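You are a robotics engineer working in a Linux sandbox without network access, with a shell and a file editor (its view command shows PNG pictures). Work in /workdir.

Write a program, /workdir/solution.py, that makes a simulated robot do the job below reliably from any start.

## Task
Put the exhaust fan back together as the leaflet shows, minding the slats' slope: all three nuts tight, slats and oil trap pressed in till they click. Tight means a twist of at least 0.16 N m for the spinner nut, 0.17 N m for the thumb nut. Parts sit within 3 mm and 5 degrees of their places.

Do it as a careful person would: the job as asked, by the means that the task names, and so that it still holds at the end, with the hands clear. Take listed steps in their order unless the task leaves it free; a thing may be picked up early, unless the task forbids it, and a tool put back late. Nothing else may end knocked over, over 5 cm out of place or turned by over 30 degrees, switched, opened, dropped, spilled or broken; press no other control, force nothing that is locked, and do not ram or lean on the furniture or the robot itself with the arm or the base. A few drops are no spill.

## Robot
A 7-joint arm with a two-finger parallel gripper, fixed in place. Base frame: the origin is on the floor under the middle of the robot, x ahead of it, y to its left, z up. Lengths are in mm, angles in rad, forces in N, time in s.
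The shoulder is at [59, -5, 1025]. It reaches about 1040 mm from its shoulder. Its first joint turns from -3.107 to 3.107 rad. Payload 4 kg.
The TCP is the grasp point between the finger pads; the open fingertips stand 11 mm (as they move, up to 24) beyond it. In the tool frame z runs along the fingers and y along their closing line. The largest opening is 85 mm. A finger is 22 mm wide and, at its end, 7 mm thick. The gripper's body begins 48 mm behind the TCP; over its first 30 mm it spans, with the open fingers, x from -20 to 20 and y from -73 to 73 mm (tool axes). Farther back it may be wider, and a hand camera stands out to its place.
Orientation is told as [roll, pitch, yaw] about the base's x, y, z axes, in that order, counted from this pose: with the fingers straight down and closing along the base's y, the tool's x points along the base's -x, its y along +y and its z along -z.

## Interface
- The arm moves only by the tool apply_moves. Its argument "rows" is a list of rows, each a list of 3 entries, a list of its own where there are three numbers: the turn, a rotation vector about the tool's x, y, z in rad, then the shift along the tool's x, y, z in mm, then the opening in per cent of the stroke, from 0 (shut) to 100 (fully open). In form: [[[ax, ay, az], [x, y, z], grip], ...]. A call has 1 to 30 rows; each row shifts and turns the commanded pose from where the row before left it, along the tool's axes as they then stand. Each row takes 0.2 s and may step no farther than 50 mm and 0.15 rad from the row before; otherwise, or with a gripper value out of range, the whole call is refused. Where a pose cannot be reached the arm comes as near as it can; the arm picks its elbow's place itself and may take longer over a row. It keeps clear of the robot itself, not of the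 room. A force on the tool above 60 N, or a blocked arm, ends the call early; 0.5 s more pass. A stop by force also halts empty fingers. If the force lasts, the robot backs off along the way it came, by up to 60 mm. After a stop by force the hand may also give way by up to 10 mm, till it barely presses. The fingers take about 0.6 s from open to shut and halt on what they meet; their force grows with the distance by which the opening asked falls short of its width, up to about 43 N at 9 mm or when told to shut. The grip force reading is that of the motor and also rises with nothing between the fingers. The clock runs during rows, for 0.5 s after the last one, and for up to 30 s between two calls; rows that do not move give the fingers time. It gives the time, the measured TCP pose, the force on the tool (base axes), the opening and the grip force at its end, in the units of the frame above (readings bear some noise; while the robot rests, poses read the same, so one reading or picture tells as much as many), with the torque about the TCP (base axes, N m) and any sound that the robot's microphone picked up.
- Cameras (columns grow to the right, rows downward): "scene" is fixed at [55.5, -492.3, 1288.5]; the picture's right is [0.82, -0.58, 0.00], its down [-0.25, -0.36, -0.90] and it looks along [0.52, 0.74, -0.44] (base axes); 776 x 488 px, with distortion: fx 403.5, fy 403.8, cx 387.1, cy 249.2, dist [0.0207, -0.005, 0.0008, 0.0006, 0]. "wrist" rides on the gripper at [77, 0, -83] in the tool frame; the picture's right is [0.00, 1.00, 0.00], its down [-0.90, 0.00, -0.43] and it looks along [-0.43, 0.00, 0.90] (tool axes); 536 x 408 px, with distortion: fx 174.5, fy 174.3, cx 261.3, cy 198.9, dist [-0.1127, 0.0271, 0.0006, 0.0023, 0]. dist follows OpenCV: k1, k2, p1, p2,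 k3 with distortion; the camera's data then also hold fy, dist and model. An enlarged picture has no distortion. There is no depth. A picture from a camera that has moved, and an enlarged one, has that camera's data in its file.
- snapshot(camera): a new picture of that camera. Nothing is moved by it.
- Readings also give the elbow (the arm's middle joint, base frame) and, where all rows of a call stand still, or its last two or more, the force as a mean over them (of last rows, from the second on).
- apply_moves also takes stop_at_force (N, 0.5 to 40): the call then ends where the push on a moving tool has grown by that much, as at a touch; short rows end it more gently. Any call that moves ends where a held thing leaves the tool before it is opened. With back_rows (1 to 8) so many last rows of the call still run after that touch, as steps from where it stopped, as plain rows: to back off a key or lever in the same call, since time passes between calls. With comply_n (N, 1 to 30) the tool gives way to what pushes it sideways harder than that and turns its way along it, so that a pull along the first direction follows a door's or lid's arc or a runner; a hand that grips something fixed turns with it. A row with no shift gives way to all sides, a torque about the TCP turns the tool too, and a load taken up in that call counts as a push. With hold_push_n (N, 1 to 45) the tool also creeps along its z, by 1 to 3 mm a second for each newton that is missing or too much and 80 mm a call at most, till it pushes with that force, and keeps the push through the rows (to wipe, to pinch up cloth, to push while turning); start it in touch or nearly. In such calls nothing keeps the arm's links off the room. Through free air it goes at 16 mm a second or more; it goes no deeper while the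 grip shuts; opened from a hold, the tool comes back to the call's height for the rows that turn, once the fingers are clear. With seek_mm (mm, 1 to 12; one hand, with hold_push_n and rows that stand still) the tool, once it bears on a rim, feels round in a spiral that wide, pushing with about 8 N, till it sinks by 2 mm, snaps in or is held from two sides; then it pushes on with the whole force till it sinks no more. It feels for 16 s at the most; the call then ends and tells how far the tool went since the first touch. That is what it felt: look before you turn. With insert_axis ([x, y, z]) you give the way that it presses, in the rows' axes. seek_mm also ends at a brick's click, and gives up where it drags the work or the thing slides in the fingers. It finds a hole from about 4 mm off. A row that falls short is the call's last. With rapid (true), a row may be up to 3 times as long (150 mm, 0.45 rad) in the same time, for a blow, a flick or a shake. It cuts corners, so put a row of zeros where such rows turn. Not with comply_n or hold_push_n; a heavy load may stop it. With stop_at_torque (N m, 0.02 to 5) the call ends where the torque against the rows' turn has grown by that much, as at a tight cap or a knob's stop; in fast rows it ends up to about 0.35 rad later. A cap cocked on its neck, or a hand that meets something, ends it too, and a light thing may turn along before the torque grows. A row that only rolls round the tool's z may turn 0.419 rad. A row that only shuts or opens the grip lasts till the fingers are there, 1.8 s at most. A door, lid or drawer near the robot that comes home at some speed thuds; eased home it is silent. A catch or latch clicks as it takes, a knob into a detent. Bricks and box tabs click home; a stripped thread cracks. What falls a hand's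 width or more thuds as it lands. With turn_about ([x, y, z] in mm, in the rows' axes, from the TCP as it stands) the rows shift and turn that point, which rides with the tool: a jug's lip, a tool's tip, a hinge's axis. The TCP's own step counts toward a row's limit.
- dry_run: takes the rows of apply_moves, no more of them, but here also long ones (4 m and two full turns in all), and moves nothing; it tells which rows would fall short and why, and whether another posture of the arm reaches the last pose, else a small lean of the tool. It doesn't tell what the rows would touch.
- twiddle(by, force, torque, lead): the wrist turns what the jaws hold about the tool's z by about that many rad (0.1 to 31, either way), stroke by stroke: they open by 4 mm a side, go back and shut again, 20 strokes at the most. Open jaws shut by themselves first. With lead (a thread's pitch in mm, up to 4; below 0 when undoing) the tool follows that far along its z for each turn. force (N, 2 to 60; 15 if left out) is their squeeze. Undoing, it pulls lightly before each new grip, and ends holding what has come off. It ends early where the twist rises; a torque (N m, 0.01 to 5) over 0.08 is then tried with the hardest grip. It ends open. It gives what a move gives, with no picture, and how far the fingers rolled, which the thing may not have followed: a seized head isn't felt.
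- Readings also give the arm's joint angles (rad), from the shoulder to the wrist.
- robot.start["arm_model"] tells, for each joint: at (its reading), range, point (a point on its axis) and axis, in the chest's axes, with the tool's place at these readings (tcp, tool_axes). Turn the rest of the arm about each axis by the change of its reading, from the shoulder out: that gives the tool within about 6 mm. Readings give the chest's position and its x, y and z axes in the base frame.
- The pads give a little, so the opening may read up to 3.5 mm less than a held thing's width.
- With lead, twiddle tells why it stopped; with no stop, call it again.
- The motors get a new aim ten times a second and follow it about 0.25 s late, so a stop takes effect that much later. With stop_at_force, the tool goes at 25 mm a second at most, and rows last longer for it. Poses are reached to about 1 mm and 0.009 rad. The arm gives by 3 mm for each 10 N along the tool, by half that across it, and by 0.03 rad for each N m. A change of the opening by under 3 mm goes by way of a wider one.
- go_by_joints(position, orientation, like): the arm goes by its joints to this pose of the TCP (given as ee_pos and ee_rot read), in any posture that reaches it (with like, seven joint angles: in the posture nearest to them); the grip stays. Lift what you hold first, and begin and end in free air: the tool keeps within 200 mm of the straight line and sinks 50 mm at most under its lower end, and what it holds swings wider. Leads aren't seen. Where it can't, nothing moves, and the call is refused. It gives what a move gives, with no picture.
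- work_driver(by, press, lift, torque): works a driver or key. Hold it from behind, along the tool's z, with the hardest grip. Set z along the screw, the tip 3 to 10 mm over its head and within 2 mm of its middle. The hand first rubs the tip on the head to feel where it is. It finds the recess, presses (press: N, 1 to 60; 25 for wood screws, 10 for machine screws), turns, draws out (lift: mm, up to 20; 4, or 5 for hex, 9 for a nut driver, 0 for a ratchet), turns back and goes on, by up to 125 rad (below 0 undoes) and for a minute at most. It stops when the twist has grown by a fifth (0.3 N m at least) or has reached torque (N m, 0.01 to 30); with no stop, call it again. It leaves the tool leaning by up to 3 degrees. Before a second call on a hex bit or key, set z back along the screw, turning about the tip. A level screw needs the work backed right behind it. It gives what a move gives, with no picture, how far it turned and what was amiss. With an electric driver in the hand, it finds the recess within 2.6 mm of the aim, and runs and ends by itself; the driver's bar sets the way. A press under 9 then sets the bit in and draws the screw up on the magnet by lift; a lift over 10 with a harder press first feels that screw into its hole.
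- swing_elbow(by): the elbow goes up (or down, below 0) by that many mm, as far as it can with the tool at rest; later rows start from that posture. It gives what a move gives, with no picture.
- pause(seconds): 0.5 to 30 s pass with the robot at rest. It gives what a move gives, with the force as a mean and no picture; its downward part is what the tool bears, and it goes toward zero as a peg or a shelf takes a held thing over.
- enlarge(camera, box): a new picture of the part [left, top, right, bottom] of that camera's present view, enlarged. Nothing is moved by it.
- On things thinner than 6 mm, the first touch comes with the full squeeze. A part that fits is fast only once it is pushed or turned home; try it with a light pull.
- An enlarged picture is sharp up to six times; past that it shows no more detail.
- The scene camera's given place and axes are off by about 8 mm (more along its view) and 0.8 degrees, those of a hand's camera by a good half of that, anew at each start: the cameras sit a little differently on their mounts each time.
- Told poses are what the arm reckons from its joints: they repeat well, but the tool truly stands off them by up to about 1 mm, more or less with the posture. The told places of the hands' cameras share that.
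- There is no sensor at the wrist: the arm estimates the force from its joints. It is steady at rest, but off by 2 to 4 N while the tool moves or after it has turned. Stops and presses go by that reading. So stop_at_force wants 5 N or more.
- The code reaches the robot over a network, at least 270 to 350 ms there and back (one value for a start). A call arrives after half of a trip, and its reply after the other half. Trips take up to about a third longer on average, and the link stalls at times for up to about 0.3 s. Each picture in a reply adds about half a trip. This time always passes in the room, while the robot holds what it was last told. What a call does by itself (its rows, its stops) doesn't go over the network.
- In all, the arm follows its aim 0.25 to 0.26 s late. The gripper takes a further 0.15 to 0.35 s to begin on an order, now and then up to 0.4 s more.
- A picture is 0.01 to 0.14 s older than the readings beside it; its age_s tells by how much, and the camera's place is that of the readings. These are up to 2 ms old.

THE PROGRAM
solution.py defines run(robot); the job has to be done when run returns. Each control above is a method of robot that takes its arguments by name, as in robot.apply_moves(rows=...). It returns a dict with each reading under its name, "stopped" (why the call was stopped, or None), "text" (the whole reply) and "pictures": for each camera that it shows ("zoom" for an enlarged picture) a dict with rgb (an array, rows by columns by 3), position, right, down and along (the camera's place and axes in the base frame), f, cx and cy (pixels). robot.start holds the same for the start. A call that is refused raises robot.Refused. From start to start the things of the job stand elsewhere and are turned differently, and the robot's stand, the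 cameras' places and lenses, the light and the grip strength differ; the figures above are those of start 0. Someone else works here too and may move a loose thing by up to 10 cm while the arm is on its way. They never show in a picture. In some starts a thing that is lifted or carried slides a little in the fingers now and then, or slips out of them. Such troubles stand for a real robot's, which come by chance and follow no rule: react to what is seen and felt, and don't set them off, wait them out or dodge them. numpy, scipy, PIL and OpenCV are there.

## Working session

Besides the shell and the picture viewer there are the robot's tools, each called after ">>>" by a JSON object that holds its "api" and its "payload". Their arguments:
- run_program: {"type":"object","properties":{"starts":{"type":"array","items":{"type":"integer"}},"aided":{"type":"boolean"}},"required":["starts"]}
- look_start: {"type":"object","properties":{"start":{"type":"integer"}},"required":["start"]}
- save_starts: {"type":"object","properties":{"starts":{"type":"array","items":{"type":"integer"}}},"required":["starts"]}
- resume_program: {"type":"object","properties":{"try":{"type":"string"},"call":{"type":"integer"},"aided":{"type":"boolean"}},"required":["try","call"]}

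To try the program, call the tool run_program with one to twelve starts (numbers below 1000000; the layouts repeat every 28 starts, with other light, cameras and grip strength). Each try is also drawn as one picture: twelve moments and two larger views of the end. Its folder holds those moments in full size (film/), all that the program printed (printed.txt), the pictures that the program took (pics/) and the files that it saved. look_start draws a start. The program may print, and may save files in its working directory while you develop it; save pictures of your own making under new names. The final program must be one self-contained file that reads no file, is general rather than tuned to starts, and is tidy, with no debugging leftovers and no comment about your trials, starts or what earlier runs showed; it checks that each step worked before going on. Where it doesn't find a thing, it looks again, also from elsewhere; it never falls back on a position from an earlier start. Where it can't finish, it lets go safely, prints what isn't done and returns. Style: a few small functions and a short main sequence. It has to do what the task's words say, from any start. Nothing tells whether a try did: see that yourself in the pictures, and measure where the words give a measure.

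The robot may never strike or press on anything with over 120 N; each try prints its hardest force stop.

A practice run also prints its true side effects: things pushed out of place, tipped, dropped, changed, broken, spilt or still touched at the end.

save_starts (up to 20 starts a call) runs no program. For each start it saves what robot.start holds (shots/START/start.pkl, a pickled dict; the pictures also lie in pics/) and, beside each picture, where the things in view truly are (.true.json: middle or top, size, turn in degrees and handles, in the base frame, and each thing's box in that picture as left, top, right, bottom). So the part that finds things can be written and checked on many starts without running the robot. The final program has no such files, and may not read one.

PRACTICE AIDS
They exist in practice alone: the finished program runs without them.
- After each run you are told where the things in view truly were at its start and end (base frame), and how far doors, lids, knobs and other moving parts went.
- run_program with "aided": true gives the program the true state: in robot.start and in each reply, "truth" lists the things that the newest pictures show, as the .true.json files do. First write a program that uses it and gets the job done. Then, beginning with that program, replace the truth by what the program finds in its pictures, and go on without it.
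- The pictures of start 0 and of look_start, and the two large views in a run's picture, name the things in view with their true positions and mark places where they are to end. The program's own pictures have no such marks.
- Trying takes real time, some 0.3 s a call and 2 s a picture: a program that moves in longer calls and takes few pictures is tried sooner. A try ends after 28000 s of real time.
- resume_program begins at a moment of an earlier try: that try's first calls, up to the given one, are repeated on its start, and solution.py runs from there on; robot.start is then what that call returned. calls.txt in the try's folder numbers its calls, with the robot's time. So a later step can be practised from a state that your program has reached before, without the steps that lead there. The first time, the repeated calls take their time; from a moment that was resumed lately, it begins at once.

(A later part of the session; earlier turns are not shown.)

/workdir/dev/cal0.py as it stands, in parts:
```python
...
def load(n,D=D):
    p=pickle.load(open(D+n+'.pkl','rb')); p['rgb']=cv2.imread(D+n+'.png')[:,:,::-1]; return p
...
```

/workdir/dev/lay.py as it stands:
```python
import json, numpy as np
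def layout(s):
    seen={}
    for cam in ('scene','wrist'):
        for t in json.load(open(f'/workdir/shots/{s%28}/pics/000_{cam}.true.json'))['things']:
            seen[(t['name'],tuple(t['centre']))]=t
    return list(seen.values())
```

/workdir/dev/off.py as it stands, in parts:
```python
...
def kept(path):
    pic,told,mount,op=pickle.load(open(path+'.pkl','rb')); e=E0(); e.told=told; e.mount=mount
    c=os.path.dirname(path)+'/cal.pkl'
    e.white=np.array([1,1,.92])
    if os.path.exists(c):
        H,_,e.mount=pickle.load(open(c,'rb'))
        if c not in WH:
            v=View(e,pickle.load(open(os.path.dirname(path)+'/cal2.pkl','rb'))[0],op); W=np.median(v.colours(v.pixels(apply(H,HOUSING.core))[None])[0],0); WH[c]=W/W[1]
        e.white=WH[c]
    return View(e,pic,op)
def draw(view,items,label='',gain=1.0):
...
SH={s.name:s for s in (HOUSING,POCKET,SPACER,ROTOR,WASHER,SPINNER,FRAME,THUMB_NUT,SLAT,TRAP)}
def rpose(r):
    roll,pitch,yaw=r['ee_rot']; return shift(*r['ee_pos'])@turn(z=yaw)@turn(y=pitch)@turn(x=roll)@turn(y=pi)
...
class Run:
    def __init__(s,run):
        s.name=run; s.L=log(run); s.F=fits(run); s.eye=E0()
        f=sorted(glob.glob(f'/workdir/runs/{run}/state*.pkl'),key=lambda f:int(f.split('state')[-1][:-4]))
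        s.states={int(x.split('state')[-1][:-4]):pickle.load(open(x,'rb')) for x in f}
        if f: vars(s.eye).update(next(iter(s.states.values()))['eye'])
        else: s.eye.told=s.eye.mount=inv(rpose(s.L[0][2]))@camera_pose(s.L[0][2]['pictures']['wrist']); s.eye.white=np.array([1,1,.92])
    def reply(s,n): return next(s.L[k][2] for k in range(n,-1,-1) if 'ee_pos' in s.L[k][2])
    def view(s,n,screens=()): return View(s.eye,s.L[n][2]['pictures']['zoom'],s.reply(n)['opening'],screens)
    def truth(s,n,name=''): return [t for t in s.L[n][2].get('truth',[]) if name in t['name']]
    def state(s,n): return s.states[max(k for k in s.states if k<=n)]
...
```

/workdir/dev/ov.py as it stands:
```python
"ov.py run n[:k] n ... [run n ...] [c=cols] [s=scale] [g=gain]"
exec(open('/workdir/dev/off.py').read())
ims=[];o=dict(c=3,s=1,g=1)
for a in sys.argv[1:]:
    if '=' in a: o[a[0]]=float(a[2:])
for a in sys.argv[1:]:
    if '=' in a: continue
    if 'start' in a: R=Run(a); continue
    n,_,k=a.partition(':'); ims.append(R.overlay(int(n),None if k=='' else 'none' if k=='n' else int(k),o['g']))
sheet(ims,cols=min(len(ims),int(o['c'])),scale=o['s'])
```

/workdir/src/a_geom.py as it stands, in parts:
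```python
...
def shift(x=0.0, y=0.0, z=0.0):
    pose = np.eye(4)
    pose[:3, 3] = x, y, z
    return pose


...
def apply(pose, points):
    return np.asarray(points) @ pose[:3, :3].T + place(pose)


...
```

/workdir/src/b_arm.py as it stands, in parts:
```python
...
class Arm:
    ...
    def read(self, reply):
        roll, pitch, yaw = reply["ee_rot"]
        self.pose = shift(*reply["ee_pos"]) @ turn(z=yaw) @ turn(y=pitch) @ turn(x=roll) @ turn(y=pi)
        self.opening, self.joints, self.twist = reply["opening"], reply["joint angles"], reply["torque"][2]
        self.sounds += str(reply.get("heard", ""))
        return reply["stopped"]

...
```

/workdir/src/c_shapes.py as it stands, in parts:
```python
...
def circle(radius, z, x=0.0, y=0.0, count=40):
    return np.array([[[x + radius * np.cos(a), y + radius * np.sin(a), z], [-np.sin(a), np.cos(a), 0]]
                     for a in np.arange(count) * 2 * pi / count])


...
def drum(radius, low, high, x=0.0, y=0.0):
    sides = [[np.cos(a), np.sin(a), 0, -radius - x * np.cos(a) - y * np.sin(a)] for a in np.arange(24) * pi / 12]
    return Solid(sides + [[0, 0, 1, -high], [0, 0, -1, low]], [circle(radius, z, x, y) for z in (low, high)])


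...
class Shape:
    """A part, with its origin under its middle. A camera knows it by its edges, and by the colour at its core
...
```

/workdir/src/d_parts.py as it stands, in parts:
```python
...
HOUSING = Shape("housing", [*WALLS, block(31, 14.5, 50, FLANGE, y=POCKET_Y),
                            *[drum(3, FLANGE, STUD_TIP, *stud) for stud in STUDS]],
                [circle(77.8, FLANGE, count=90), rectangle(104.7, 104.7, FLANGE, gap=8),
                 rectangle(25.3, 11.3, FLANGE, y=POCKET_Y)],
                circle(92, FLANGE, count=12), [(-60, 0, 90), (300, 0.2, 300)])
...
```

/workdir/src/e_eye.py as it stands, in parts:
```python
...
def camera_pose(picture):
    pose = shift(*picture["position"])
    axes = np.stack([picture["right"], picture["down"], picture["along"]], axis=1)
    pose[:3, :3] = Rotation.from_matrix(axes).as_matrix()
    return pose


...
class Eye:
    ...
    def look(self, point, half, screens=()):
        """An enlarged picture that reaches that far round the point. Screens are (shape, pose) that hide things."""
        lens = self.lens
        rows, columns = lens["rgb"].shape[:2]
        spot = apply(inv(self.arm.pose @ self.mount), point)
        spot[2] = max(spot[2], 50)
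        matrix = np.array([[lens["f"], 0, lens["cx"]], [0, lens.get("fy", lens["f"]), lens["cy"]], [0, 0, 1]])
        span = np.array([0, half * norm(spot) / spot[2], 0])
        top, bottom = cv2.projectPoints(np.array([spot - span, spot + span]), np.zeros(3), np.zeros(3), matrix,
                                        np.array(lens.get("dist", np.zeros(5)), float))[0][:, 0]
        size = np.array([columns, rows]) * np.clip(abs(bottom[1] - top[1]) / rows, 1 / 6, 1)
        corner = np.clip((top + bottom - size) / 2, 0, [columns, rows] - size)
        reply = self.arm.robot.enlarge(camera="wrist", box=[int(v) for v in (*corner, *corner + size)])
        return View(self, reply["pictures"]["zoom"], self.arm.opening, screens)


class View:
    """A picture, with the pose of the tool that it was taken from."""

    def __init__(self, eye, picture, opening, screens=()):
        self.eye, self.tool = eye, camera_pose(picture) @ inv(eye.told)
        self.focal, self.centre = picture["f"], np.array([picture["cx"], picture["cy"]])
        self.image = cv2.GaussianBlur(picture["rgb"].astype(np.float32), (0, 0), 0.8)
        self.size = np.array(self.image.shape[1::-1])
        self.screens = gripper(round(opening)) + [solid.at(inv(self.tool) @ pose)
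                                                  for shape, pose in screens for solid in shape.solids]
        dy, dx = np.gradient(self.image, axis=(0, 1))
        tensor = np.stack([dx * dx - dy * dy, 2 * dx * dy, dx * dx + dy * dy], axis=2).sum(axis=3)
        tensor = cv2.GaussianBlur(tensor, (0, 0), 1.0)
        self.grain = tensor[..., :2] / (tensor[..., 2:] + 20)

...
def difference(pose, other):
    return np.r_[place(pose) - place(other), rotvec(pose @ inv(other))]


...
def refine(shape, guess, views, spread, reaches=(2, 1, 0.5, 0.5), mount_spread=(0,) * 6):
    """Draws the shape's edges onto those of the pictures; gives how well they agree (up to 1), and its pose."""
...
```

```bash
cd /workdir && sed -n 180,285p runs/016_start8/trace.txt | cut -c1-150
```

```text
 107  229.4           truth [([709.0, -356.0, 750.0], 33.0, 0)]
 107  229.4       < inspect [<708.63 -354.93 738.92 y3.0 l0.0> [v105 v107]] 
 107  229.4     < locate [<708.63 -354.93 738.92 y3.0 l0.0> [v105 v107]] 
 107  229.4     < fitting_grip [Grip(w31 lean0.10) <0.00 0.00 73.70 y0.0 l0.0>] 
 107  229.4     > pick  spinner nut <708.63 -354.93 738.92 y3.0 l0.0> Grip(w31 lean0.10)
 108  233.6       . apply 12  [704.4, -354.3, 806.3] F [-0.34, 0.31, -2.14] Tz 0.13 op 43.1 
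 109  233.6       ~ spinner nut [v109] 0.44 [ 1.25 -0.82  0.81] [0.   0.   0.03]
 109  233.6       ~ spinner nut [v105 v107 v109] 0.58 [ 0.03 -0.1  -0.32] [ 0. -0.  0.]
 110  236.9       . apply 9 {'_force': 20} [707.0, -355.3, 777.7] F [-0.71, -0.19, 1.37] Tz 0.0 op 43.1 
 111  239.3       . apply 8 {'_force': 15} [708.2, -355.1, 765.7] F [0.98, -0.83, -0.36] Tz 0.03 op 43.1 
 112  241.2       . apply 3  [708.3, -354.8, 765.5] F [0.41, -1.35, -0.32] Tz 0.0 op 31.9 
 113  241.2       ~ spinner nut [v113] 0.35 [-1.   -0.09 -0.01] [-0.    0.01 -0.  ]
 113  241.2       ~ spinner nut [v113] 0.50 [-0.07 -0.1  -0.7 ] [-0.08 -2.5   0.  ]
 114  243.8       . apply 6  [708.3, -354.6, 796.3] F [1.24, -0.88, 0.54] Tz 0.1 op 31.9 
 114  243.8   < fetch <0.00 0.00 73.70 y0.0 l0.0> 
 114  243.8   > insert  spinner nut <0.00 0.00 73.70 y0.0 l0.0>
 114  243.8     > line_up  spinner nut <0.00 0.00 73.70 y0.0 l0.0>
 115  249.9       . apply 26  [688.7, 122.3, 864.2] F [1.15, 0.12, 1.31] Tz 0.07 op 31.9 
 115  249.9       > mind_slip  spinner nut
 116  249.9         ~ spinner nut [v116] 0.50 [-0.02 -0.03 -0.02] [-0.  0. -0.]
 116  249.9         ~ spinner nut [v116] 0.59 [ 1.27  0.24 -2.26] [ 0.13 -0.54  0.  ]
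 116  249.9         ~ spinner nut [v116] 0.68 [ 1.73  0.32 -8.08] [  0.09 -21.36   0.  ]
 116  249.9         ~ spinner nut [v116] 0.68 [  1.68   0.31 -11.03] [  0.09 -21.42   0.  ]
 116  249.9       > track  housing
 117  249.9         ~ housing [v117] 0.98 [-0.08 -0.03  0.02] [0.   0.   0.03]
 118  253.3       . apply 7  [677.6, 121.1, 847.9] F [-0.06, -1.03, 1.69] Tz -0.05 op 31.9 
 119  254.8       . apply 3  [677.7, 121.1, 847.7] F [-3.11, -1.91, 2.7] Tz -0.11 op 31.9 
 120  256.2       . apply 3  [677.8, 120.9, 847.4] F [-5.58, -4.15, 4.44] Tz -0.08 op 31.9 
 120  256.2     < line_up <678.70 121.41 834.40 y7.8 l26.7> 
 120  256.2       truth [([672.0, 120.0, 795.0], -82.0, 0), ([689.0, 123.0, 849.0], 52.0, 0)]
 121  258.9     . apply 9 {'_force': 10} [679.1, 121.0, 839.7] F [-4.96, -2.64, 4.56] Tz 0.14 op 31.9 
 122  264.4   . apply 23  [691.0, 116.4, 839.0] F [-7.04, 0.14, 0.39] Tz 0.62 op 31.9 
 123  265.8   . apply 3  [691.0, 116.4, 838.9] F [-7.48, 0.21, 0.18] Tz 0.57 op 31.9 
 124  268.9   . apply 30 {'torque': 0.3} [684.8, 114.8, 839.3] F [1.5, -0.5, 2.8] Tz 0.01 op 31.9 ['stopped in row 12: the torque grew by the amount a
 125  270.8   . apply 3  [684.8, 114.8, 839.3] F [1.61, 0.0, 2.42] Tz 0.03 op 38.7 
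 126  274.0   . apply 9  [686.8, 122.5, 844.1] F [1.87, -0.66, 1.4] Tz -0.01 op 38.7 
 127  276.0   . apply 3  [686.7, 121.4, 844.7] F [1.12, -1.72, 1.37] Tz -0.07 op 29.9 
 128  281.5   . apply 19 {'torque': 0.3} [686.9, 122.0, 843.7] F [-3.0, -1.6, 0.7] Tz 0.05 op 29.7 
 129  283.3   . apply 3  [687.3, 122.9, 843.6] F [-1.31, 0.22, 0.38] Tz -0.02 op 38.7 
 130  288.7   . apply 14  [687.1, 122.8, 844.3] F [-0.7, -0.4, -0.5] Tz 0.16 op 38.7 
 131  290.5   . apply 3  [686.6, 121.7, 844.2] F [-2.69, -1.03, 0.41] Tz 0.01 op 30.4 
 132  296.2   . apply 19 {'torque': 0.3} [686.9, 122.3, 843.4] F [-2.2, -2.4, 0.6] Tz -0.06 op 29.7 
 133  298.0   . apply 3  [687.4, 123.1, 842.7] F [-0.25, -0.8, 0.65] Tz -0.02 op 38.7 
 134  303.7   . apply 15  [686.9, 121.9, 842.5] F [0.56, 1.0, 0.37] Tz 0.14 op 38.7 
 135  305.6   . apply 3  [686.8, 121.6, 842.7] F [-0.26, 0.64, 1.05] Tz 0.19 op 30.4 
 136  311.2   . apply 19 {'torque': 0.3} [687.2, 122.9, 841.7] F [-1.4, -3.7, -0.4] Tz -0.08 op 29.7 
 137  313.0   . apply 3  [687.1, 122.1, 842.3] F [0.25, -3.1, -0.92] Tz -0.15 op 38.7 
 138  318.5   . apply 14  [687.2, 122.1, 841.4] F [-1.2, 0.8, 0.5] Tz -0.13 op 38.7 
 139  320.1   . apply 3  [687.4, 121.5, 842.0] F [-1.44, -0.18, -0.13] Tz -0.14 op 30.4 
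 140  324.0   . apply 19 {'torque': 0.3} [685.9, 121.8, 841.3] F [0.6, -6.3, 1.1] Tz -0.17 op 29.7 ['stopped in row 9: the torque grew by the amount a
 141  325.9   . apply 3  [685.9, 121.8, 841.3] F [0.64, -4.95, 0.72] Tz -0.16 op 38.7 
 142  328.9   . apply 8  [687.6, 121.7, 841.4] F [-0.5, -2.6, 1.0] Tz 0.12 op 38.7 
 143  330.8   . apply 3  [687.3, 121.4, 841.5] F [-1.28, -2.6, 1.41] Tz 0.09 op 31.2 
 144  333.6   . apply 19 {'torque': 0.3} [686.4, 122.0, 841.3] F [2.5, -3.3, 0.6] Tz -0.27 op 29.9 ['stopped in row 8: the torque grew by the amount a
 145  335.4   . apply 3  [686.0, 121.1, 841.5] F [1.73, -2.44, 1.27] Tz -0.32 op 38.7 
 146  338.1   . apply 7  [687.4, 122.3, 840.7] F [1.1, -0.8, -0.4] Tz 0.0 op 38.7 
 147  339.9   . apply 3  [687.1, 121.8, 841.1] F [-1.04, -2.1, 0.58] Tz 0.06 op 31.2 
 148  345.5   . apply 19 {'torque': 0.3} [687.0, 123.6, 841.5] F [0.3, 1.3, 1.3] Tz -0.29 op 30.8 
 149  347.4   . apply 3  [686.6, 122.9, 840.7] F [1.59, 1.47, 0.47] Tz 0.03 op 38.7 
 150  352.8   . apply 14  [687.3, 121.8, 840.5] F [0.5, 0.3, 0.0] Tz -0.14 op 38.7 
 151  354.6   . apply 3  [687.1, 121.5, 840.6] F [0.24, -0.18, 0.11] Tz -0.25 op 31.2 
 152  360.2   . apply 19 {'torque': 0.3} [686.9, 123.2, 840.8] F [-1.8, -0.77, 0.31] Tz 0.0 op 30.8 
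 153  362.1   . apply 3  [687.5, 122.8, 840.3] F [-1.3, -0.13, 0.01] Tz 0.05 op 38.7 
 154  367.5   . apply 14  [686.9, 121.3, 840.3] F [-0.2, -0.2, -0.9] Tz -0.06 op 38.7 
 155  369.4   . apply 3  [687.1, 122.4, 840.9] F [0.54, 1.43, -0.3] Tz -0.03 op 31.7 
 156  374.9   . apply 19 {'torque': 0.3} [685.7, 122.2, 840.9] F [-1.91, -0.55, 1.22] Tz 0.16 op 30.8 
 157  376.6   . apply 3  [686.7, 121.6, 840.0] F [0.02, -0.89, 0.24] Tz 0.06 op 38.7 
 158  381.9   . apply 14  [687.0, 122.1, 841.0] F [-0.9, -0.5, -1.0] Tz 0.11 op 38.7 
 159  383.8   . apply 3  [687.2, 122.4, 841.4] F [0.41, 0.65, -1.1] Tz 0.13 op 31.7 
 160  389.9   . apply 19 {'torque': 0.3} [685.8, 122.5, 840.9] F [-2.04, -0.65, 2.83] Tz 0.04 op 30.8 
 161  391.7   . apply 3  [686.7, 121.6, 839.8] F [0.08, -0.68, 2.21] Tz 0.04 op 38.7 
 162  397.2   . apply 14  [686.8, 122.3, 840.5] F [1.3, -0.5, 1.4] Tz 0.09 op 39.2 
 163  399.1   . apply 3  [686.8, 122.3, 840.8] F [1.07, -0.1, 1.24] Tz 0.04 op 31.7 
 164  406.9   . apply 19 {'torque': 0.3} [685.6, 121.9, 841.3] F [-4.43, -2.4, 0.84] Tz -0.21 op 30.8 
 165  408.9   . apply 3  [687.1, 122.2, 840.7] F [-1.77, -1.58, -0.56] Tz -0.2 op 38.7 
 166  414.5   . apply 15  [686.9, 122.3, 840.7] F [-0.29, -0.79, 0.08] Tz 0.07 op 39.2 
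 167  416.2   . apply 3  [687.1, 122.5, 841.1] F [0.22, -0.41, -0.78] Tz -0.03 op 31.7 
 168  417.7   . apply 19 {'torque': 0.3} [686.5, 122.6, 840.3] F [1.1, 0.0, 2.1] Tz -0.15 op 29.9 ['stopped in row 4: the torque grew by the amount as
 169  419.6   . apply 3  [686.5, 122.6, 840.3] F [-0.47, -0.63, 1.86] Tz -0.15 op 39.2 
 170  421.1   . apply 3  [687.1, 122.5, 840.3] F [0.1, 0.6, 0.7] Tz 0.03 op 39.2 
 171  422.9   . apply 3  [687.1, 122.3, 840.6] F [-0.2, 0.54, 0.59] Tz 0.02 op 31.7 
 172  424.5   . apply 19 {'torque': 0.3} [686.5, 122.3, 840.0] F [1.0, -1.0, 1.1] Tz -0.11 op 30.8 ['stopped in row 4: the torque grew by the amount a
 173  426.8   . apply 3  [686.4, 122.6, 840.1] F [-0.19, -0.96, 1.53] Tz -0.01 op 38.7 
 174  428.3   . apply 3  [686.4, 122.0, 840.5] F [0.0, -1.3, 1.1] Tz -0.13 op 38.7 
 175  430.4   . apply 3  [686.5, 122.3, 840.9] F [0.24, -0.67, 1.26] Tz -0.09 op 31.7 
 176  433.2   . apply 19 {'torque': 0.3} [686.8, 123.2, 840.4] F [-0.6, 0.0, 0.5] Tz -0.27 op 29.9 ['stopped in row 9: the torque grew by the amount a
 177  435.1   . apply 3  [686.1, 123.4, 840.3] F [-0.24, -0.41, -0.11] Tz -0.25 op 38.7 
 178  437.8   . apply 7  [687.0, 121.6, 840.7] F [-0.7, 1.1, -0.3] Tz -0.02 op 38.7 
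 179  439.7   . apply 3  [687.2, 122.0, 840.9] F [-0.1, 1.4, -0.07] Tz -0.03 op 31.7 
 180  445.7   . apply 19 {'torque': 0.3} [686.4, 122.7, 840.8] F [-2.34, -0.06, 0.97] Tz -0.02 op 31.2 
 181  447.6   . apply 3  [687.2, 122.0, 839.9] F [0.34, -0.58, 0.2] Tz -0.11 op 39.2 
 182  453.1   . apply 14  [686.6, 121.9, 840.5] F [2.2, -1.1, -0.9] Tz 0.01 op 39.2 
 183  454.9   . apply 3  [686.8, 122.0, 840.9] F [2.33, -0.92, -0.95] Tz -0.12 op 31.7 
 184  460.9   . apply 19 {'torque': 0.3} [686.3, 122.9, 841.0] F [-4.09, 1.88, 1.83] Tz 0.15 op 31.2 
 185  462.8   . apply 3  [686.9, 121.8, 840.7] F [-2.48, 1.19, 1.86] Tz -0.01 op 39.2 
 186  468.2   . apply 14  [687.4, 122.4, 840.3] F [-0.7, 1.1, 0.0] Tz -0.03 op 39.2 
 187  470.6   . apply 3  [687.4, 122.2, 840.8] F [-0.84, 0.8, 0.7] Tz -0.05 op 31.7 
 188  472.3   . apply 21 {'torque': 0.3} [686.9, 122.2, 840.6] F [0.8, 0.2, 0.0] Tz 0.17 op 31.7 ['stopped in row 3: the torque grew by the amount ask
 189  474.2   . apply 3  [686.5, 122.3, 840.4] F [0.13, 0.06, -0.01] Tz 0.19 op 39.6 
 190  475.6   . apply 3  [686.5, 122.3, 840.4] F [0.51, 0.81, 0.79] Tz 0.13 op 39.6 
 191  477.5   . apply 3  [686.6, 122.3, 840.5] F [0.09, 0.13, 1.11] Tz 0.11 op 31.7 
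 192  483.2   . apply 19 {'torque': 0.3} [686.2, 122.6, 841.4] F [-4.11, -0.31, 1.37] Tz 0.26 op 31.2 
 193  485.5   . apply 3  [686.1, 122.7, 841.4] F [-1.15, -0.19, -0.24] Tz 0.09 op 39.2 
 194  491.2   . apply 15  [688.2, 121.1, 840.2] F [0.29, 0.87, -0.49] Tz 0.12 op 39.2 
 195  493.0   . apply 3  [688.3, 121.3, 840.4] F [0.37, 1.8, -1.78] Tz 0.02 op 31.7 
 196  498.1   . apply 21 {'torque': 0.3} [686.7, 122.4, 840.4] F [-0.1, -0.9, 1.4] Tz -0.01 op 29.7 ['stopped in row 15: the torque grew by the amount
```

```bash
cd /workdir && grep -n "install  washer" runs/016_start15/trace.txt; awk '$1>=82 && $1<=96' runs/016_start15/trace.txt | cut -c1-170; awk '$1>=105' runs/016_start9/trace.txt | cut -c1-170
```

```text
124:  78  164.2 > install  washer
  82  171.0         < identify [[0.94 <534.04 342.01 743.18 y162.3 l0.0>]] 
  82  171.0           truth [([534.0, 343.0, 746.0], -139.0, 0)]
  82  171.0       < inspect [<534.04 342.01 743.18 y162.3 l0.0> [v80 v82]] 
  82  171.0     < locate [<534.04 342.01 743.18 y162.3 l0.0> [v80 v82]] 
  82  171.0     < fitting_grip [Grip(w26 lean0.00) <0.00 0.00 69.70 y0.0 l0.0>] 
  82  171.0     > pick  washer <534.04 342.01 743.18 y162.3 l0.0> Grip(w26 lean0.00)
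  83  175.6       . apply 12  [534.1, 341.5, 807.1] F [-0.8, 0.04, -1.71] Tz -0.09 op 37.9 
  84  175.6       ~ washer [v84] 0.87 [0.22 0.18 0.26] [ 0. -0. -0.]
  84  175.6       ~ washer [v80 v82 v84] 0.91 [ 0.07  0.04 -0.09] [-0.  0.  0.]
  85  178.6       . apply 9 {'_force': 20} [534.2, 342.7, 779.5] F [0.16, 0.06, 2.03] Tz 0.05 op 37.9 
  86  182.4       . apply 15 {'_force': 8} [534.8, 342.1, 766.6] F [-0.78, -1.57, 5.99] Tz 0.09 op 38.4 
  87  183.8       . apply 3  [534.8, 342.1, 766.6] F [1.13, -0.62, 3.83] Tz 0.11 op 38.4 
  88  185.8       . apply 3  [534.0, 342.9, 768.0] F [0.12, -0.34, 5.08] Tz -0.05 op 24.8 
  89  185.8       ~ washer [v89] 0.67 [ 0.41 -0.9   0.01] [0.   0.02 0.  ]
  89  185.8       ~ washer [v89] 0.67 [-0.02 -0.01  0.1 ] [ 0.   1.2 -0. ]
  90  188.2       . apply 6  [533.9, 342.1, 793.9] F [-0.38, -0.12, -3.79] Tz -0.05 op 24.8 
  90  188.2   < fetch <0.00 0.00 69.70 y0.0 l0.0> 
  90  188.2   > insert  washer <0.00 0.00 69.70 y0.0 l0.0>
  90  188.2     > line_up  washer <0.00 0.00 69.70 y0.0 l0.0>
  91  192.6       . apply 19  [699.0, 165.9, 867.6] F [1.86, -0.21, -2.67] Tz -0.12 op 0.0 ['stopped in row 19: the held thing left the tool; the commanded pose is now th
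  91  192.6     !! line_up the arm was held up: stopped in row 19: the held thing left the tool; the commanded pose is now the measured one
  91  192.6   > free_hand 
  91  192.6     > release 
  92  194.4       . apply 3  [699.0, 165.9, 867.4] F [-0.08, -0.57, -2.51] Tz -0.09 op 12.0 
  93  196.4       . apply 6  [699.5, 166.0, 907.2] F [0.6, -1.04, -2.47] Tz -0.1 op 12.0 
  93  196.4   > has_arrived  washer <0.00 0.00 69.70 y0.0 l0.0>
  94  198.5     . apply 7  [653.6, 79.6, 969.9] F [0.82, 0.58, -1.68] Tz -0.11 op 12.0 
  96  201.2     . apply 7  [615.4, 223.6, 970.4] F [0.65, -0.74, -1.23] Tz 0.02 op 12.0 
 105  232.6         . apply 22  [657.3, -323.5, 931.5] F [-0.15, -0.29, 0.56] Tz 0.05 op 36.4 
 107  235.9         . apply 9  [725.0, -137.7, 930.2] F [0.17, 0.16, -0.17] Tz 0.0 op 36.4 
 108  235.9         < identify [[0.61 <756.42 -254.37 738.38 y1.9 l0.0>]] 
 108  235.9           truth [([757.0, -255.0, 750.0], -92.0, 0)]
 108  235.9       < inspect [<756.42 -254.37 738.38 y1.9 l0.0> [v106 v108]] 
 108  235.9     < locate [<756.42 -254.37 738.38 y1.9 l0.0> [v106 v108]] 
 108  235.9     < fitting_grip [Grip(w31 lean0.10) <0.00 0.00 73.70 y0.0 l0.0>] 
 108  235.9     > pick  spinner nut <756.42 -254.37 738.38 y1.9 l0.0> Grip(w31 lean0.10)
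 109  240.3       . apply 12  [752.1, -252.9, 805.7] F [0.19, -0.94, -0.04] Tz 0.19 op 43.5 
 110  240.3       ~ spinner nut [v110] 0.46 [ 1.09 -0.68  0.45] [0.   0.   0.01]
 110  240.3       ~ spinner nut [v106 v108 v110] 0.61 [-0.02  0.05 -0.02] [-0. -0.  0.]
 111  243.6       . apply 9 {'_force': 20} [754.8, -253.2, 777.4] F [0.7, 0.45, -0.3] Tz -0.11 op 43.2 
 112  246.0       . apply 8 {'_force': 15} [756.2, -254.0, 765.5] F [-1.69, 0.76, -0.69] Tz 0.07 op 43.2 
 113  248.1       . apply 3  [756.2, -254.0, 765.6] F [-1.56, 0.65, -0.42] Tz 0.04 op 29.9 
 114  248.1       ~ spinner nut [v114] 0.43 [-0.03  0.59 -0.  ] [0.   0.01 0.  ]
 114  248.1       ~ spinner nut [v114] 0.43 [ 0.32  0.01 -0.43] [0.01 0.73 0.  ]
 115  250.7       . apply 6  [756.0, -253.9, 795.4] F [-0.9, 0.7, -0.53] Tz 0.01 op 29.9 
 115  250.7   < fetch <0.00 0.00 73.70 y0.0 l0.0> 
 115  250.7   > insert  spinner nut <0.00 0.00 73.70 y0.0 l0.0>
 115  250.7     > line_up  spinner nut <0.00 0.00 73.70 y0.0 l0.0>
 116  257.1       . apply 26  [627.5, 210.5, 865.9] F [-0.18, 1.48, -1.74] Tz 0.06 op 29.9 
 116  257.1       > mind_slip  spinner nut
 117  257.1         ~ spinner nut [v117] 0.45 [ 0.01 -0.03 -0.  ] [-0.  0. -0.]
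 117  257.1         ~ spinner nut [v117] 0.64 [ 0.83 -0.05 -2.18] [ 0.06 -4.43  0.  ]
 117  257.1         ~ spinner nut [v117] 0.64 [ 0.75 -0.05 -5.08] [ 0.07 -4.5   0.  ]
 117  257.1         ~ spinner nut [v117] 0.70 [ 0.53 -0.02 -9.36] [ -0.06 -23.44   0.  ]
 117  257.1       > track  housing
 118  257.1         ~ housing [v118] 0.97 [-0.14 -0.14 -0.03] [ 0.    0.   -0.01]
 119  260.8       . apply 8  [616.0, 210.3, 849.3] F [-1.56, -0.1, 1.22] Tz -0.06 op 29.9 
 119  260.8     < line_up <616.13 210.14 835.32 y-1.5 l29.5> 
 119  260.8       truth [([611.0, 209.0, 795.0], -92.0, 0), ([629.0, 211.0, 851.0], -52.0, 0)]
 120  262.9     . apply 9 {'_force': 10} [615.6, 209.6, 848.6] F [-0.9, -0.9, 0.3] Tz 0.04 op 29.6 ["stopped in row 6: the force on the tool changed by as much as was ask
 121  268.0     . apply 5 {'push_n': 8, 'eek_mm': 3} [614.6, 208.3, 841.5] F [-2.68, -0.78, 6.87] Tz 0.19 op 29.6 ['the tool went since the first touch: [-1.5, -1.8, -7.2
```

```bash
cd /workdir && python3 - <<'E'
exec(open('/workdir/dev/off.py').read())
R=Run('016_start15')
for n in range(88,160):
    t=R.truth(n,'washer')
    if t and R.L[n][0]=='enlarge': print(n,t)
print(R.L[91][2]['text'])
print([R.L[n][2]['finger_force'] for n in (43,66,88,90)])
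for r in ('016_start8','016_start9'):
    R=Run(r); print(max(l[2].get('finger_force',0) for l in R.L))
E
grep -h -i "twid\|twist" runs/0{09,10,11,12,13}*/printed.txt | cut -c1-330 | head -12
python3 dev/ov.py 016_start15 89:0 95 016_start8 107 109:0 113:0 116:1
```

```text
89 [{'name': 'fibre washer', 'centre': [534.0, 343.0, 746.0], 'size': [26.0, 26.0, 4.0], 'yaw': -139.0, 'tilt': 0, 'foot_top_z': [744.0, 748.0]}]
95 [{'name': 'fibre washer', 'centre': [683.0, 109.0, 742.0], 'size': [26.0, 26.0, 4.0], 'yaw': -105.0, 'tilt': 0, 'foot_top_z': [740.0, 744.0]}]
97 [{'name': 'fibre washer', 'centre': [683.0, 109.0, 742.0], 'size': [26.0, 26.0, 4.0], 'yaw': -105.0, 'tilt': 0, 'foot_top_z': [740.0, 744.0]}]
99 [{'name': 'fibre washer', 'centre': [683.0, 109.0, 742.0], 'size': [26.0, 26.0, 4.0], 'yaw': -105.0, 'tilt': 0, 'foot_top_z': [740.0, 744.0]}]
101 [{'name': 'fibre washer', 'centre': [683.0, 109.0, 742.0], 'size': [26.0, 26.0, 4.0], 'yaw': -105.0, 'tilt': 0, 'foot_top_z': [740.0, 744.0]}]
103 [{'name': 'fibre washer', 'centre': [683.0, 109.0, 742.0], 'size': [26.0, 26.0, 4.0], 'yaw': -105.0, 'tilt': 0, 'foot_top_z': [740.0, 744.0]}]
105 [{'name': 'fibre washer', 'centre': [683.0, 109.0, 742.0], 'size': [26.0, 26.0, 4.0], 'yaw': -105.0, 'tilt': 0, 'foot_top_z': [740.0, 744.0]}]
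107 [{'name': 'fibre washer', 'centre': [683.0, 109.0, 742.0], 'size': [26.0, 26.0, 4.0], 'yaw': -105.0, 'tilt': 0, 'foot_top_z': [740.0, 744.0]}]
109 [{'name': 'fibre washer', 'centre': [683.0, 109.0, 742.0], 'size': [26.0, 26.0, 4.0], 'yaw': -105.0, 'tilt': 0, 'foot_top_z': [740.0, 744.0]}]
111 [{'name': 'fibre washer', 'centre': [683.0, 109.0, 742.0], 'size': [26.0, 26.0, 4.0], 'yaw': -105.0, 'tilt': 0, 'foot_top_z': [740.0, 744.0]}]
113 [{'name': 'fibre washer', 'centre': [683.0, 109.0, 742.0], 'size': [26.0, 26.0, 4.0], 'yaw': -105.0, 'tilt': 0, 'foot_top_z': [740.0, 744.0]}]
115 [{'name': 'fibre washer', 'centre': [683.0, 109.0, 742.0], 'size': [26.0, 26.0, 4.0], 'yaw': -105.0, 'tilt': 0, 'foot_top_z': [740.0, 744.0]}]
117 [{'name': 'fibre washer', 'centre': [683.0, 109.0, 742.0], 'size': [26.0, 26.0, 4.0], 'yaw': -105.0, 'tilt': 0, 'foot_top_z': [740.0, 744.0]}]
119 [{'name': 'fibre washer', 'centre': [683.0, 109.0, 742.0], 'size': [26.0, 26.0, 4.0], 'yaw': -105.0, 'tilt': 0, 'foot_top_z': [740.0, 744.0]}]
121 [{'name': 'fibre washer', 'centre': [683.0, 109.0, 742.0], 'size': [26.0, 26.0, 4.0], 'yaw': -105.0, 'tilt': 0, 'foot_top_z': [740.0, 744.0]}]
123 [{'name': 'fibre washer', 'centre': [683.0, 109.0, 742.0], 'size': [26.0, 26.0, 4.0], 'yaw': -105.0, 'tilt': 0, 'foot_top_z': [740.0, 744.0]}]
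125 [{'name': 'fibre washer', 'centre': [683.0, 109.0, 742.0], 'size': [26.0, 26.0, 4.0], 'yaw': -105.0, 'tilt': 0, 'foot_top_z': [740.0, 744.0]}]
127 [{'name': 'fibre washer', 'centre': [683.0, 109.0, 742.0], 'size': [26.0, 26.0, 4.0], 'yaw': -105.0, 'tilt': 0, 'foot_top_z': [740.0, 744.0]}]
129 [{'name': 'fibre washer', 'centre': [683.0, 109.0, 742.0], 'size': [26.0, 26.0, 4.0], 'yaw': -105.0, 'tilt': 0, 'foot_top_z': [740.0, 744.0]}]
131 [{'name': 'fibre washer', 'centre': [683.0, 109.0, 742.0], 'size': [26.0, 26.0, 4.0], 'yaw': -105.0, 'tilt': 0, 'foot_top_z': [740.0, 744.0]}]
133 [{'name': 'fibre washer', 'centre': [683.0, 109.0, 742.0], 'size': [26.0, 26.0, 4.0], 'yaw': -105.0, 'tilt': 0, 'foot_top_z': [740.0, 744.0]}]
135 [{'name': 'fibre washer', 'centre': [683.0, 109.0, 742.0], 'size': [26.0, 26.0, 4.0], 'yaw': -105.0, 'tilt': 0, 'foot_top_z': [740.0, 744.0]}]
137 [{'name': 'fibre washer', 'centre': [683.0, 109.0, 742.0], 'size': [26.0, 26.0, 4.0], 'yaw': -105.0, 'tilt': 0, 'foot_top_z': [740.0, 744.0]}]
139 [{'name': 'fibre washer', 'centre': [683.0, 109.0, 742.0], 'size': [26.0, 26.0, 4.0], 'yaw': -105.0, 'tilt': 0, 'foot_top_z': [740.0, 744.0]}]
141 [{'name': 'fibre washer', 'centre': [683.0, 109.0, 742.0], 'size': [26.0, 26.0, 4.0], 'yaw': -105.0, 'tilt': 0, 'foot_top_z': [740.0, 744.0]}]
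143 [{'name': 'fibre washer', 'centre': [683.0, 109.0, 742.0], 'size': [26.0, 26.0, 4.0], 'yaw': -105.0, 'tilt': 0, 'foot_top_z': [740.0, 744.0]}]
145 [{'name': 'fibre washer', 'centre': [683.0, 109.0, 742.0], 'size': [26.0, 26.0, 4.0], 'yaw': -105.0, 'tilt': 0, 'foot_top_z': [740.0, 744.0]}]
147 [{'name': 'fibre washer', 'centre': [683.0, 109.0, 742.0], 'size': [26.0, 26.0, 4.0], 'yaw': -105.0, 'tilt': 0, 'foot_top_z': [740.0, 744.0]}]
149 [{'name': 'fibre washer', 'centre': [683.0, 109.0, 742.0], 'size': [26.0, 26.0, 4.0], 'yaw': -105.0, 'tilt': 0, 'foot_top_z': [740.0, 744.0]}]
151 [{'name': 'fibre washer', 'centre': [683.0, 109.0, 742.0], 'size': [26.0, 26.0, 4.0], 'yaw': -105.0, 'tilt': 0, 'foot_top_z': [740.0, 744.0]}]
153 [{'name': 'fibre washer', 'centre': [683.0, 109.0, 742.0], 'size': [26.0, 26.0, 4.0], 'yaw': -105.0, 'tilt': 0, 'foot_top_z': [740.0, 744.0]}]
155 [{'name': 'fibre washer', 'centre': [683.0, 109.0, 742.0], 'size': [26.0, 26.0, 4.0], 'yaw': -105.0, 'tilt': 0, 'foot_top_z': [740.0, 744.0]}]
157 [{'name': 'fibre washer', 'centre': [683.0, 109.0, 742.0], 'size': [26.0, 26.0, 4.0], 'yaw': -105.0, 'tilt': 0, 'foot_top_z': [740.0, 744.0]}]
159 [{'name': 'fibre washer', 'centre': [683.0, 109.0, 742.0], 'size': [26.0, 26.0, 4.0], 'yaw': -105.0, 'tilt': 0, 'foot_top_z': [740.0, 744.0]}]
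t: 192.6
ee_pos: [699.0, 165.9, 867.6]
ee_rot: [0.005, 0.002, -2.937]
wrist_force: [-0.3, -0.4, -3.0]
mean force: [1.86, -0.21, -2.67]
torque: [0.03, 0.04, -0.12]
opening: 0.0
finger_force: 22.1
joint angles: [0.265, 1.002, 0.033, 0.808, -0.023, 1.33, -0.038]
elbow: [402.9, 88.1, 1251.9]
joints allow a turn about the tool's z of: [3.316, -3.316]
chest position: [-0.0, -0.1, 1025.0]
chest axes: [[1.0, 0.0, 0.0], [0.0, 1.0, 0.0], [0.0, 0.0, 1.0]]
stopped in row 19: the held thing left the tool; the commanded pose is now the measured one
[27.7, 27.1, 27.5, 27.2]
28.3
20.3
the twist at the wrist rose to the torque asked for
```

View /workdir/view/a.png

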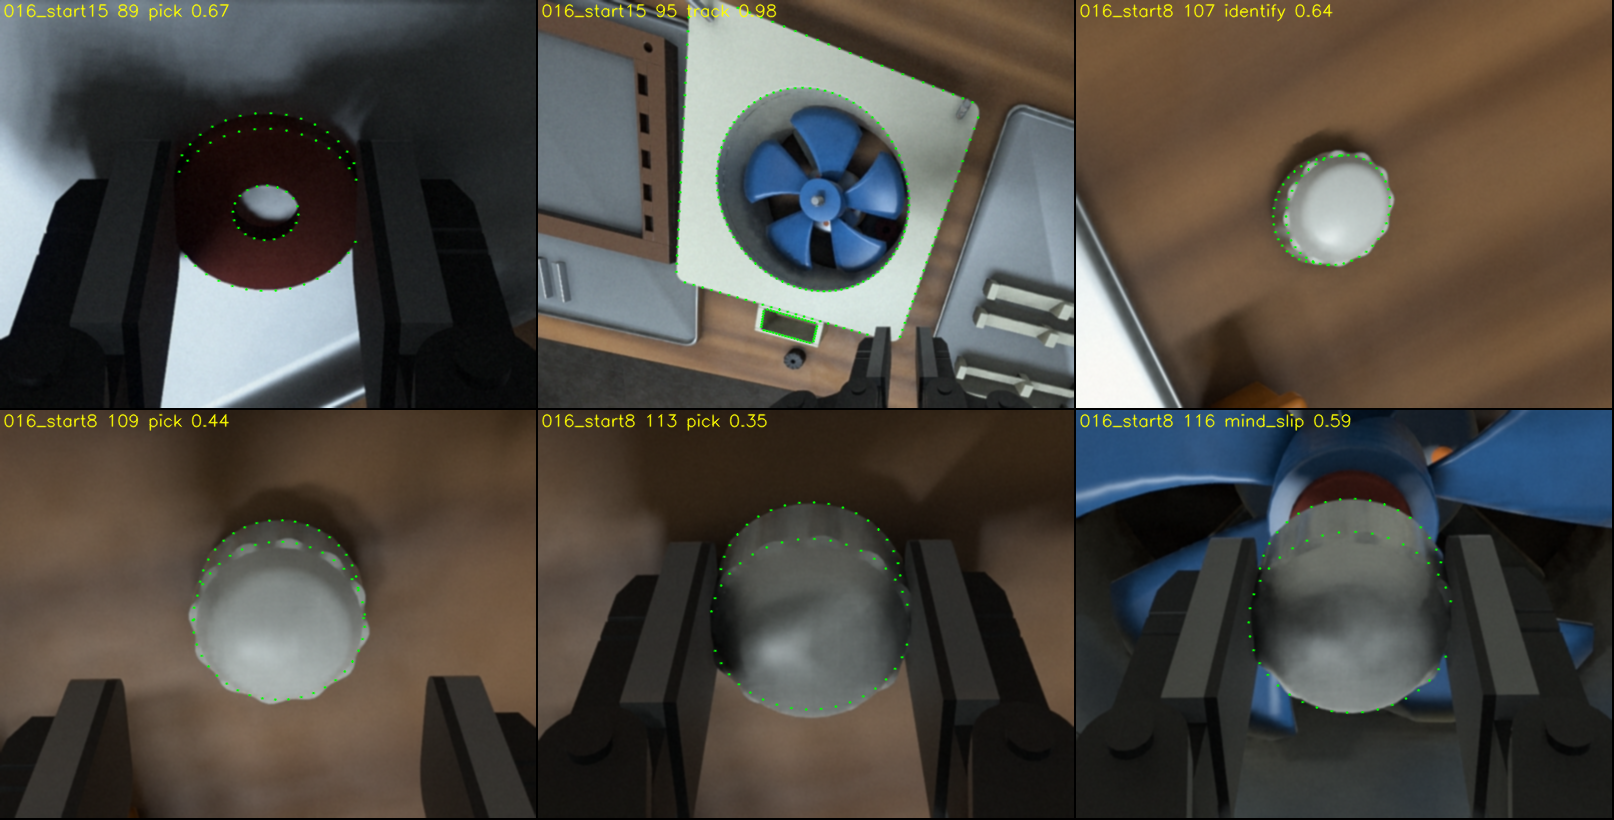

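```bash
cd /workdir && cat > dev/hand.py <<'E'
"truth of the held part in the tool frame at each in-hand picture"
exec(open('/workdir/dev/off.py').read())
for run in sys.argv[1:]:
    R=Run(run); done=set()
    for f in R.F:
        n,tool=f[5][0]
        if np.allclose(tool,np.eye(4)) and n not in done:
            done.add(n); T=rpose(R.reply(n)); sh=SH[f[2]]
            ts=sorted(R.truth(n,f[2]),key=lambda t:norm(t['centre']-apply(T@f[3],sh.middle))); ts=[t for t in ts if 'tray' not in t['name']]
            if ts: print(run,n,f[1][-1],f[2],'true',apply(inv(T),ts[0]['centre']).round(1),'tilt',ts[0]['tilt'],'assumed',apply(f[3],sh.middle).round(1),'fit',apply(f[4][1],sh.middle).round(1),round(f[4][0],2))
E
python3 dev/hand.py 016_start8 016_start9 016_start15
```

```text
016_start8 45 pick spacer true [-1.5  0.  20.5] tilt 0 assumed [-0.6 -0.1 21. ] fit [-2.9  0.2 21. ] 0.67
016_start8 48 mind_slip spacer true [-1.1 -0.7 20.6] tilt 0 assumed [-2.6  0.2 20.6] fit [-2.6  0.2 20.6] 0.86
016_start8 68 pick rotor true [ 1.5 -0.4 25.7] tilt 0 assumed [ 0.2 -0.5 25.9] fit [-1.6  0.1 25.9] 0.85
016_start8 71 mind_slip rotor true [ 0.9 -0.1 25.9] tilt 0 assumed [-2.4  0.1 26.8] fit [-2.4  0.1 26.8] 0.94
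016_start8 92 pick washer true [-1.5 -0.4 22.1] tilt 0 assumed [-0.7  0.6 22.6] fit [-2.5  0.3 22.6] 0.62
016_start8 95 mind_slip washer true [-1.1 -0.2 22.3] tilt 0 assumed [-2.1  0.3 22.2] fit [-2.2  0.3 22.2] 0.82
016_start8 113 pick spinner nut true [-0.8 -0.9 14.5] tilt 0 assumed [-1.1  0.1 16.4] fit [-2.1  0.1 16.3] 0.35
016_start8 116 mind_slip spinner nut true [-1.1 -0.7 15.2] tilt 0 assumed [-1.8 -0.1 15.7] fit [-1.8 -0.1 15.7] 0.5
016_start9 45 pick spacer true [-0.4  0.1 21. ] tilt 0 assumed [ 0.2  0.  21.4] fit [-1.5  0.8 21.4] 0.74
016_start9 48 mind_slip spacer true [-0.8  0.2 21.2] tilt 0 assumed [-1.4  0.8 21.2] fit [-1.4  0.8 21.2] 0.84
016_start9 68 pick rotor true [-1.4  1.2 25.6] tilt 0 assumed [-0.3 -0.2 26.2] fit [-1.7  0.7 26.1] 0.9
016_start9 71 mind_slip rotor true [-1.2  1.7 24.8] tilt 0 assumed [-2.7  0.7 27.3] fit [-2.7  0.7 27.3] 0.91
016_start9 92 pick washer true [-0.7 -0.5 21.5] tilt 0 assumed [-0.4  0.2 21.9] fit [-1.5  0.8 21.9] 0.64
016_start9 95 mind_slip washer true [-0.3 -0.1 21.1] tilt 0 assumed [-1.4  0.8 21.9] fit [-1.4  0.8 21.9] 0.7
016_start9 114 pick spinner nut true [-0.8 -0.4 14.6] tilt 0 assumed [-1.4  0.2 16.7] fit [-1.5  0.8 16.7] 0.43
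016_start9 117 mind_slip spinner nut true [ 0.1 -0.1 15. ] tilt 0 assumed [-1.3  0.8 16.2] fit [-1.3  0.8 16.2] 0.45
016_start15 44 pick spacer true [-0.2  0.5 20.5] tilt 0 assumed [ 0.1  0.2 21.6] fit [-1.1 -0.4 21.6] 0.76
016_start15 47 mind_slip spacer true [-0.1 -0.  20.7] tilt 0 assumed [-0.6 -0.4 20.9] fit [-0.5 -0.4 20.9] 0.85
016_start15 67 pick rotor true [ 2.1  0.  24.9] tilt 0 assumed [ 0.1 -0.4 25.9] fit [-0.5 -0.5 25.9] 0.93
016_start15 70 mind_slip rotor true [ 1.2  0.6 24.5] tilt 0 assumed [-1.3 -0.5 26.9] fit [-1.3 -0.5 26.9] 0.92
016_start15 89 pick washer true [-0.  -0.1 22. ] tilt 0 assumed [-0.8  0.6 22.9] fit [-0.4 -0.3 22.9] 0.67
```

```bash
cd /workdir && python3 - <<'E'
import re
p='src/e_eye.py'; s=open(p).read()
s=s.replace('''return View(self, reply["pictures"]["zoom"], self.arm.opening, screens)''','''return View(self, reply["pictures"]["zoom"], self.arm.pose, self.arm.opening, screens)''')
s=s.replace('''    def __init__(self, eye, picture, opening, screens=()):
        self.eye, self.tool = eye, camera_pose(picture) @ inv(eye.told)''','''    def __init__(self, eye, picture, tool, opening, screens=()):
        self.eye, self.tool = eye, tool''')
open(p,'w').write(s)
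p='dev/off.py'; s=open(p).read()
s=s.replace("return View(e,pic,op)","return View(e,pic,camera_pose(pic)@inv(told),op)").replace("v=View(e,pickle.load(open(os.path.dirname(path)+'/cal2.pkl','rb'))[0],op)","p2=pickle.load(open(os.path.dirname(path)+'/cal2.pkl','rb'))[0]; v=View(e,p2,camera_pose(p2)@inv(told),op)")
s=s.replace("def view(s,n,screens=()): return View(s.eye,s.L[n][2]['pictures']['zoom'],s.reply(n)['opening'],screens)","""def view(s,n,screens=(),k=1):
        p=s.L[n][2]['pictures']['zoom']
        if k!=1: p=dict(p,rgb=cv2.resize(p['rgb'],None,fx=k,fy=k,interpolation=cv2.INTER_AREA),f=p['f']*k,cx=(p['cx']+.5)*k-.5,cy=(p['cy']+.5)*k-.5)
        return View(s.eye,p,rpose(s.reply(n)),s.reply(n)['opening'],screens)""")
open(p,'w').write(s)
E
python3 - <<'E'
exec(open('/workdir/dev/off.py').read())
ims=[]
for run,ns in (('016_start8',(105,107,109,113,116)),('016_start9',(106,108,110,114,117))):
    R=Run(run); print(R.truth(ns[0],'spinner'))
    vs=[R.view(n) for n in sorted({n for f in R.F if f[2]=='housing' for n,_ in f[5]})[:6]]
    refine(HOUSING,R.state(20)['fan'],vs,[9,9,9,0,0,.1],(3,2,1,.5,.5,.3,.3),[5,5,5,.02,.02,.02])
    for r0,r1,h in ((15.5,15.5,13),(15,15.5,13),(15,15.5,12),(15,15.3,11),(14.8,15,12)):
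      sh=Shape('s',[drum(min(r0,r1),0,h),drum(11,h,18),drum(5,18,21)],[circle(r0,0),circle(r1,h)],circle(8,15,count=6),0,rounded=True)
      for k in (1,.5,.3):
        out=[]
        for n in ns:
            t=R.truth(n,'spinner')[0]; P=shift(*t['centre'][:2],t['foot_top_z'][0])
            sc,Q=refine(sh,P,[R.view(n,k=k)],[1,1,0.01,0,0,0],(2,1,.5,.5)); out.append(f'{sc:.2f}{difference(Q,P)[:2].round(1)}')
        print(r0,r1,h,k,*out)
E
```

```text
[{'name': 'spinner nut', 'centre': [709.0, -356.0, 750.0], 'size': [32.0, 32.0, 21.0], 'yaw': 33.0, 'tilt': 0, 'foot_top_z': [740.0, 761.0]}]
15.5 15.5 13 1 0.58[-0.3 -0.8] 0.64[-0.9  0.7] 0.53[ 0.1 -0.2] 0.38[ 0.1 -0.8] 0.41[ 0.4 -0.4]
15.5 15.5 13 0.5 0.68[-0.8 -0.6] 0.72[-0.8  0.4] 0.65[ 0.1 -0.2] 0.55[ 0.  -0.6] 0.53[ 0.7 -0.7]
15.5 15.5 13 0.3 0.79[-0.9 -0.7] 0.78[-0.5  0.4] 0.73[-0.1 -0.2] 0.65[ 0.  -0.9] 0.56[ 0.6 -0.7]
15 15.5 13 1 0.48[-0.3 -0.4] 0.54[0.2 0.4] 0.55[ 0.6 -0.2] 0.47[ 0.6 -0.8] 0.38[0.6 0.1]
15 15.5 13 0.5 0.64[-0.3 -1. ] 0.61[-0.1  0.4] 0.68[ 0.6 -0.2] 0.67[ 0.7 -1.1] 0.53[ 1.1 -0.3]
15 15.5 13 0.3 0.80[-0.9 -0.5] 0.78[-0.6  0.3] 0.76[ 0.4 -0.2] 0.69[ 0.7 -1.1] 0.52[ 1.2 -0.6]
15 15.5 12 1 0.49[-0.  -0.2] 0.57[0.3 0.5] 0.51[ 0.5 -0.1] 0.41[ 0.5 -0.9] 0.32[0.1 0. ]
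15 15.5 12 0.5 0.60[-0.1 -0.9] 0.63[0.1 0. ] 0.63[ 0.5 -0.2] 0.57[ 0.5 -0.9] 0.54[ 1.1 -0.6]
15 15.5 12 0.3 0.79[-0.7 -0.2] 0.80[-0.7 -0.1] 0.68[ 0.4 -0.2] 0.68[ 0.4 -1. ] 0.49[ 1.1 -0.5]
15 15.3 11 1 0.59[-0.5  0.6] 0.62[ 0.4 -0.2] 0.45[ 0.6 -0.2] 0.39[ 0.4 -0.4] 0.34[0.6 0.1]
15 15.3 11 0.5 0.59[0.2 0.7] 0.62[ 0.3 -0.1] 0.63[ 0.5 -0.2] 0.51[ 0.4 -0.5] 0.42[0.6 0.5]
15 15.3 11 0.3 0.74[-0.2  0.3] 0.71[-0.9 -0.8] 0.61[ 0.4 -0.2] 0.64[ 0.4 -1.1] 0.43[ 1.1 -0.3]
14.8 15 12 1 0.54[-0.7  0. ] 0.58[0.6 0. ] 0.44[ 0.9 -0.2] 0.37[ 0.5 -0.1] 0.35[0.9 0.3]
14.8 15 12 0.5 0.58[0.1 0.5] 0.59[ 0.6 -0.1] 0.63[ 0.9 -0.2] 0.54[ 0.8 -0.5] 0.42[0.8 0.6]
14.8 15 12 0.3 0.68[-0.1  0.3] 0.67[-0.7 -0.9] 0.57[ 0.7 -0.2] 0.62[ 0.8 -0.8] 0.45[1.2 0.2]
[{'name': 'spinner nut', 'centre': [757.0, -255.0, 750.0], 'size': [32.0, 32.0, 21.0], 'yaw': -92.0, 'tilt': 0, 'foot_top_z': [740.0, 761.0]}]
15.5 15.5 13 1 0.61[-0.5 -1.1] 0.61[ 0.3 -0. ] 0.52[ 0.2 -0.2] 0.42[ 0.6 -0.8] 0.46[-0.2 -0.3]
15.5 15.5 13 0.5 0.72[-1.1 -0.8] 0.70[0. 0.] 0.65[-0.1 -0.5] 0.50[ 0.5 -0.9] 0.53[-0.2 -0.3]
15.5 15.5 13 0.3 0.81[-1.  -0.7] 0.79[-0.   0.3] 0.76[-0.2 -0.5] 0.63[ 0.4 -1. ] 0.63[-0.2 -0.3]
15 15.5 13 1 0.55[-0.8 -0.1] 0.59[0.2 0.7] 0.54[ 0.5 -0.7] 0.44[ 1.1 -0.7] 0.42[ 0.3 -0.1]
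15 15.5 13 0.5 0.67[-0.5 -1.3] 0.66[0.3 0.4] 0.65[ 0.4 -0.9] 0.64[ 1.1 -1.2] 0.57[ 0.5 -0.3]
15 15.5 13 0.3 0.79[-0.9 -0.8] 0.77[-0.2  0.1] 0.78[ 0.3 -0.8] 0.68[ 1.  -1.3] 0.61[ 0.4 -0.3]
15 15.5 12 1 0.58[-0.7  0.2] 0.59[0.3 0.4] 0.51[ 0.4 -0.6] 0.36[ 0.9 -1.1] 0.37[ 0.4 -0.3]
15 15.5 12 0.5 0.67[-0.5 -1.2] 0.66[0.3 0.4] 0.65[ 0.3 -0.8] 0.58[ 0.8 -1.2] 0.48[ 0.3 -0.1]
15 15.5 12 0.3 0.76[-0.8 -0.4] 0.79[-0.4 -0.3] 0.69[ 0.2 -0.8] 0.68[ 0.8 -1.2] 0.56[ 0.3 -0.4]
15 15.3 11 1 0.61[-0.6  0.5] 0.56[0.3 0.3] 0.47[ 0.4 -0.6] 0.33[ 1.  -0.5] 0.45[ 0.5 -0.7]
15 15.3 11 0.5 0.63[ 0.1 -0.9] 0.64[0.2 0.4] 0.61[ 0.4 -0.4] 0.56[ 0.7 -1.4] 0.53[ 0.5 -0.7]
15 15.3 11 0.3 0.73[-0.4  0.2] 0.71[-0.7 -1. ] 0.65[ 0.2 -0.7] 0.72[ 0.7 -1.1] 0.59[ 0.3 -0.3]
14.8 15 12 1 0.54[-0.7 -0.1] 0.56[0.1 0.9] 0.41[ 0.7 -0.1] 0.33[ 1.2 -0.3] 0.40[ 0.6 -0. ]
14.8 15 12 0.5 0.60[ 0.4 -0.9] 0.64[0.7 0.5] 0.58[ 0.7 -0.2] 0.47[ 1.2 -0.9] 0.50[ 0.7 -0.3]
14.8 15 12 0.3 0.69[-0.2  0.1] 0.65[-0.6 -1.1] 0.60[ 0.6 -0.9] 0.67[ 1.2 -1.1] 0.57[ 0.7 -0.1]
```

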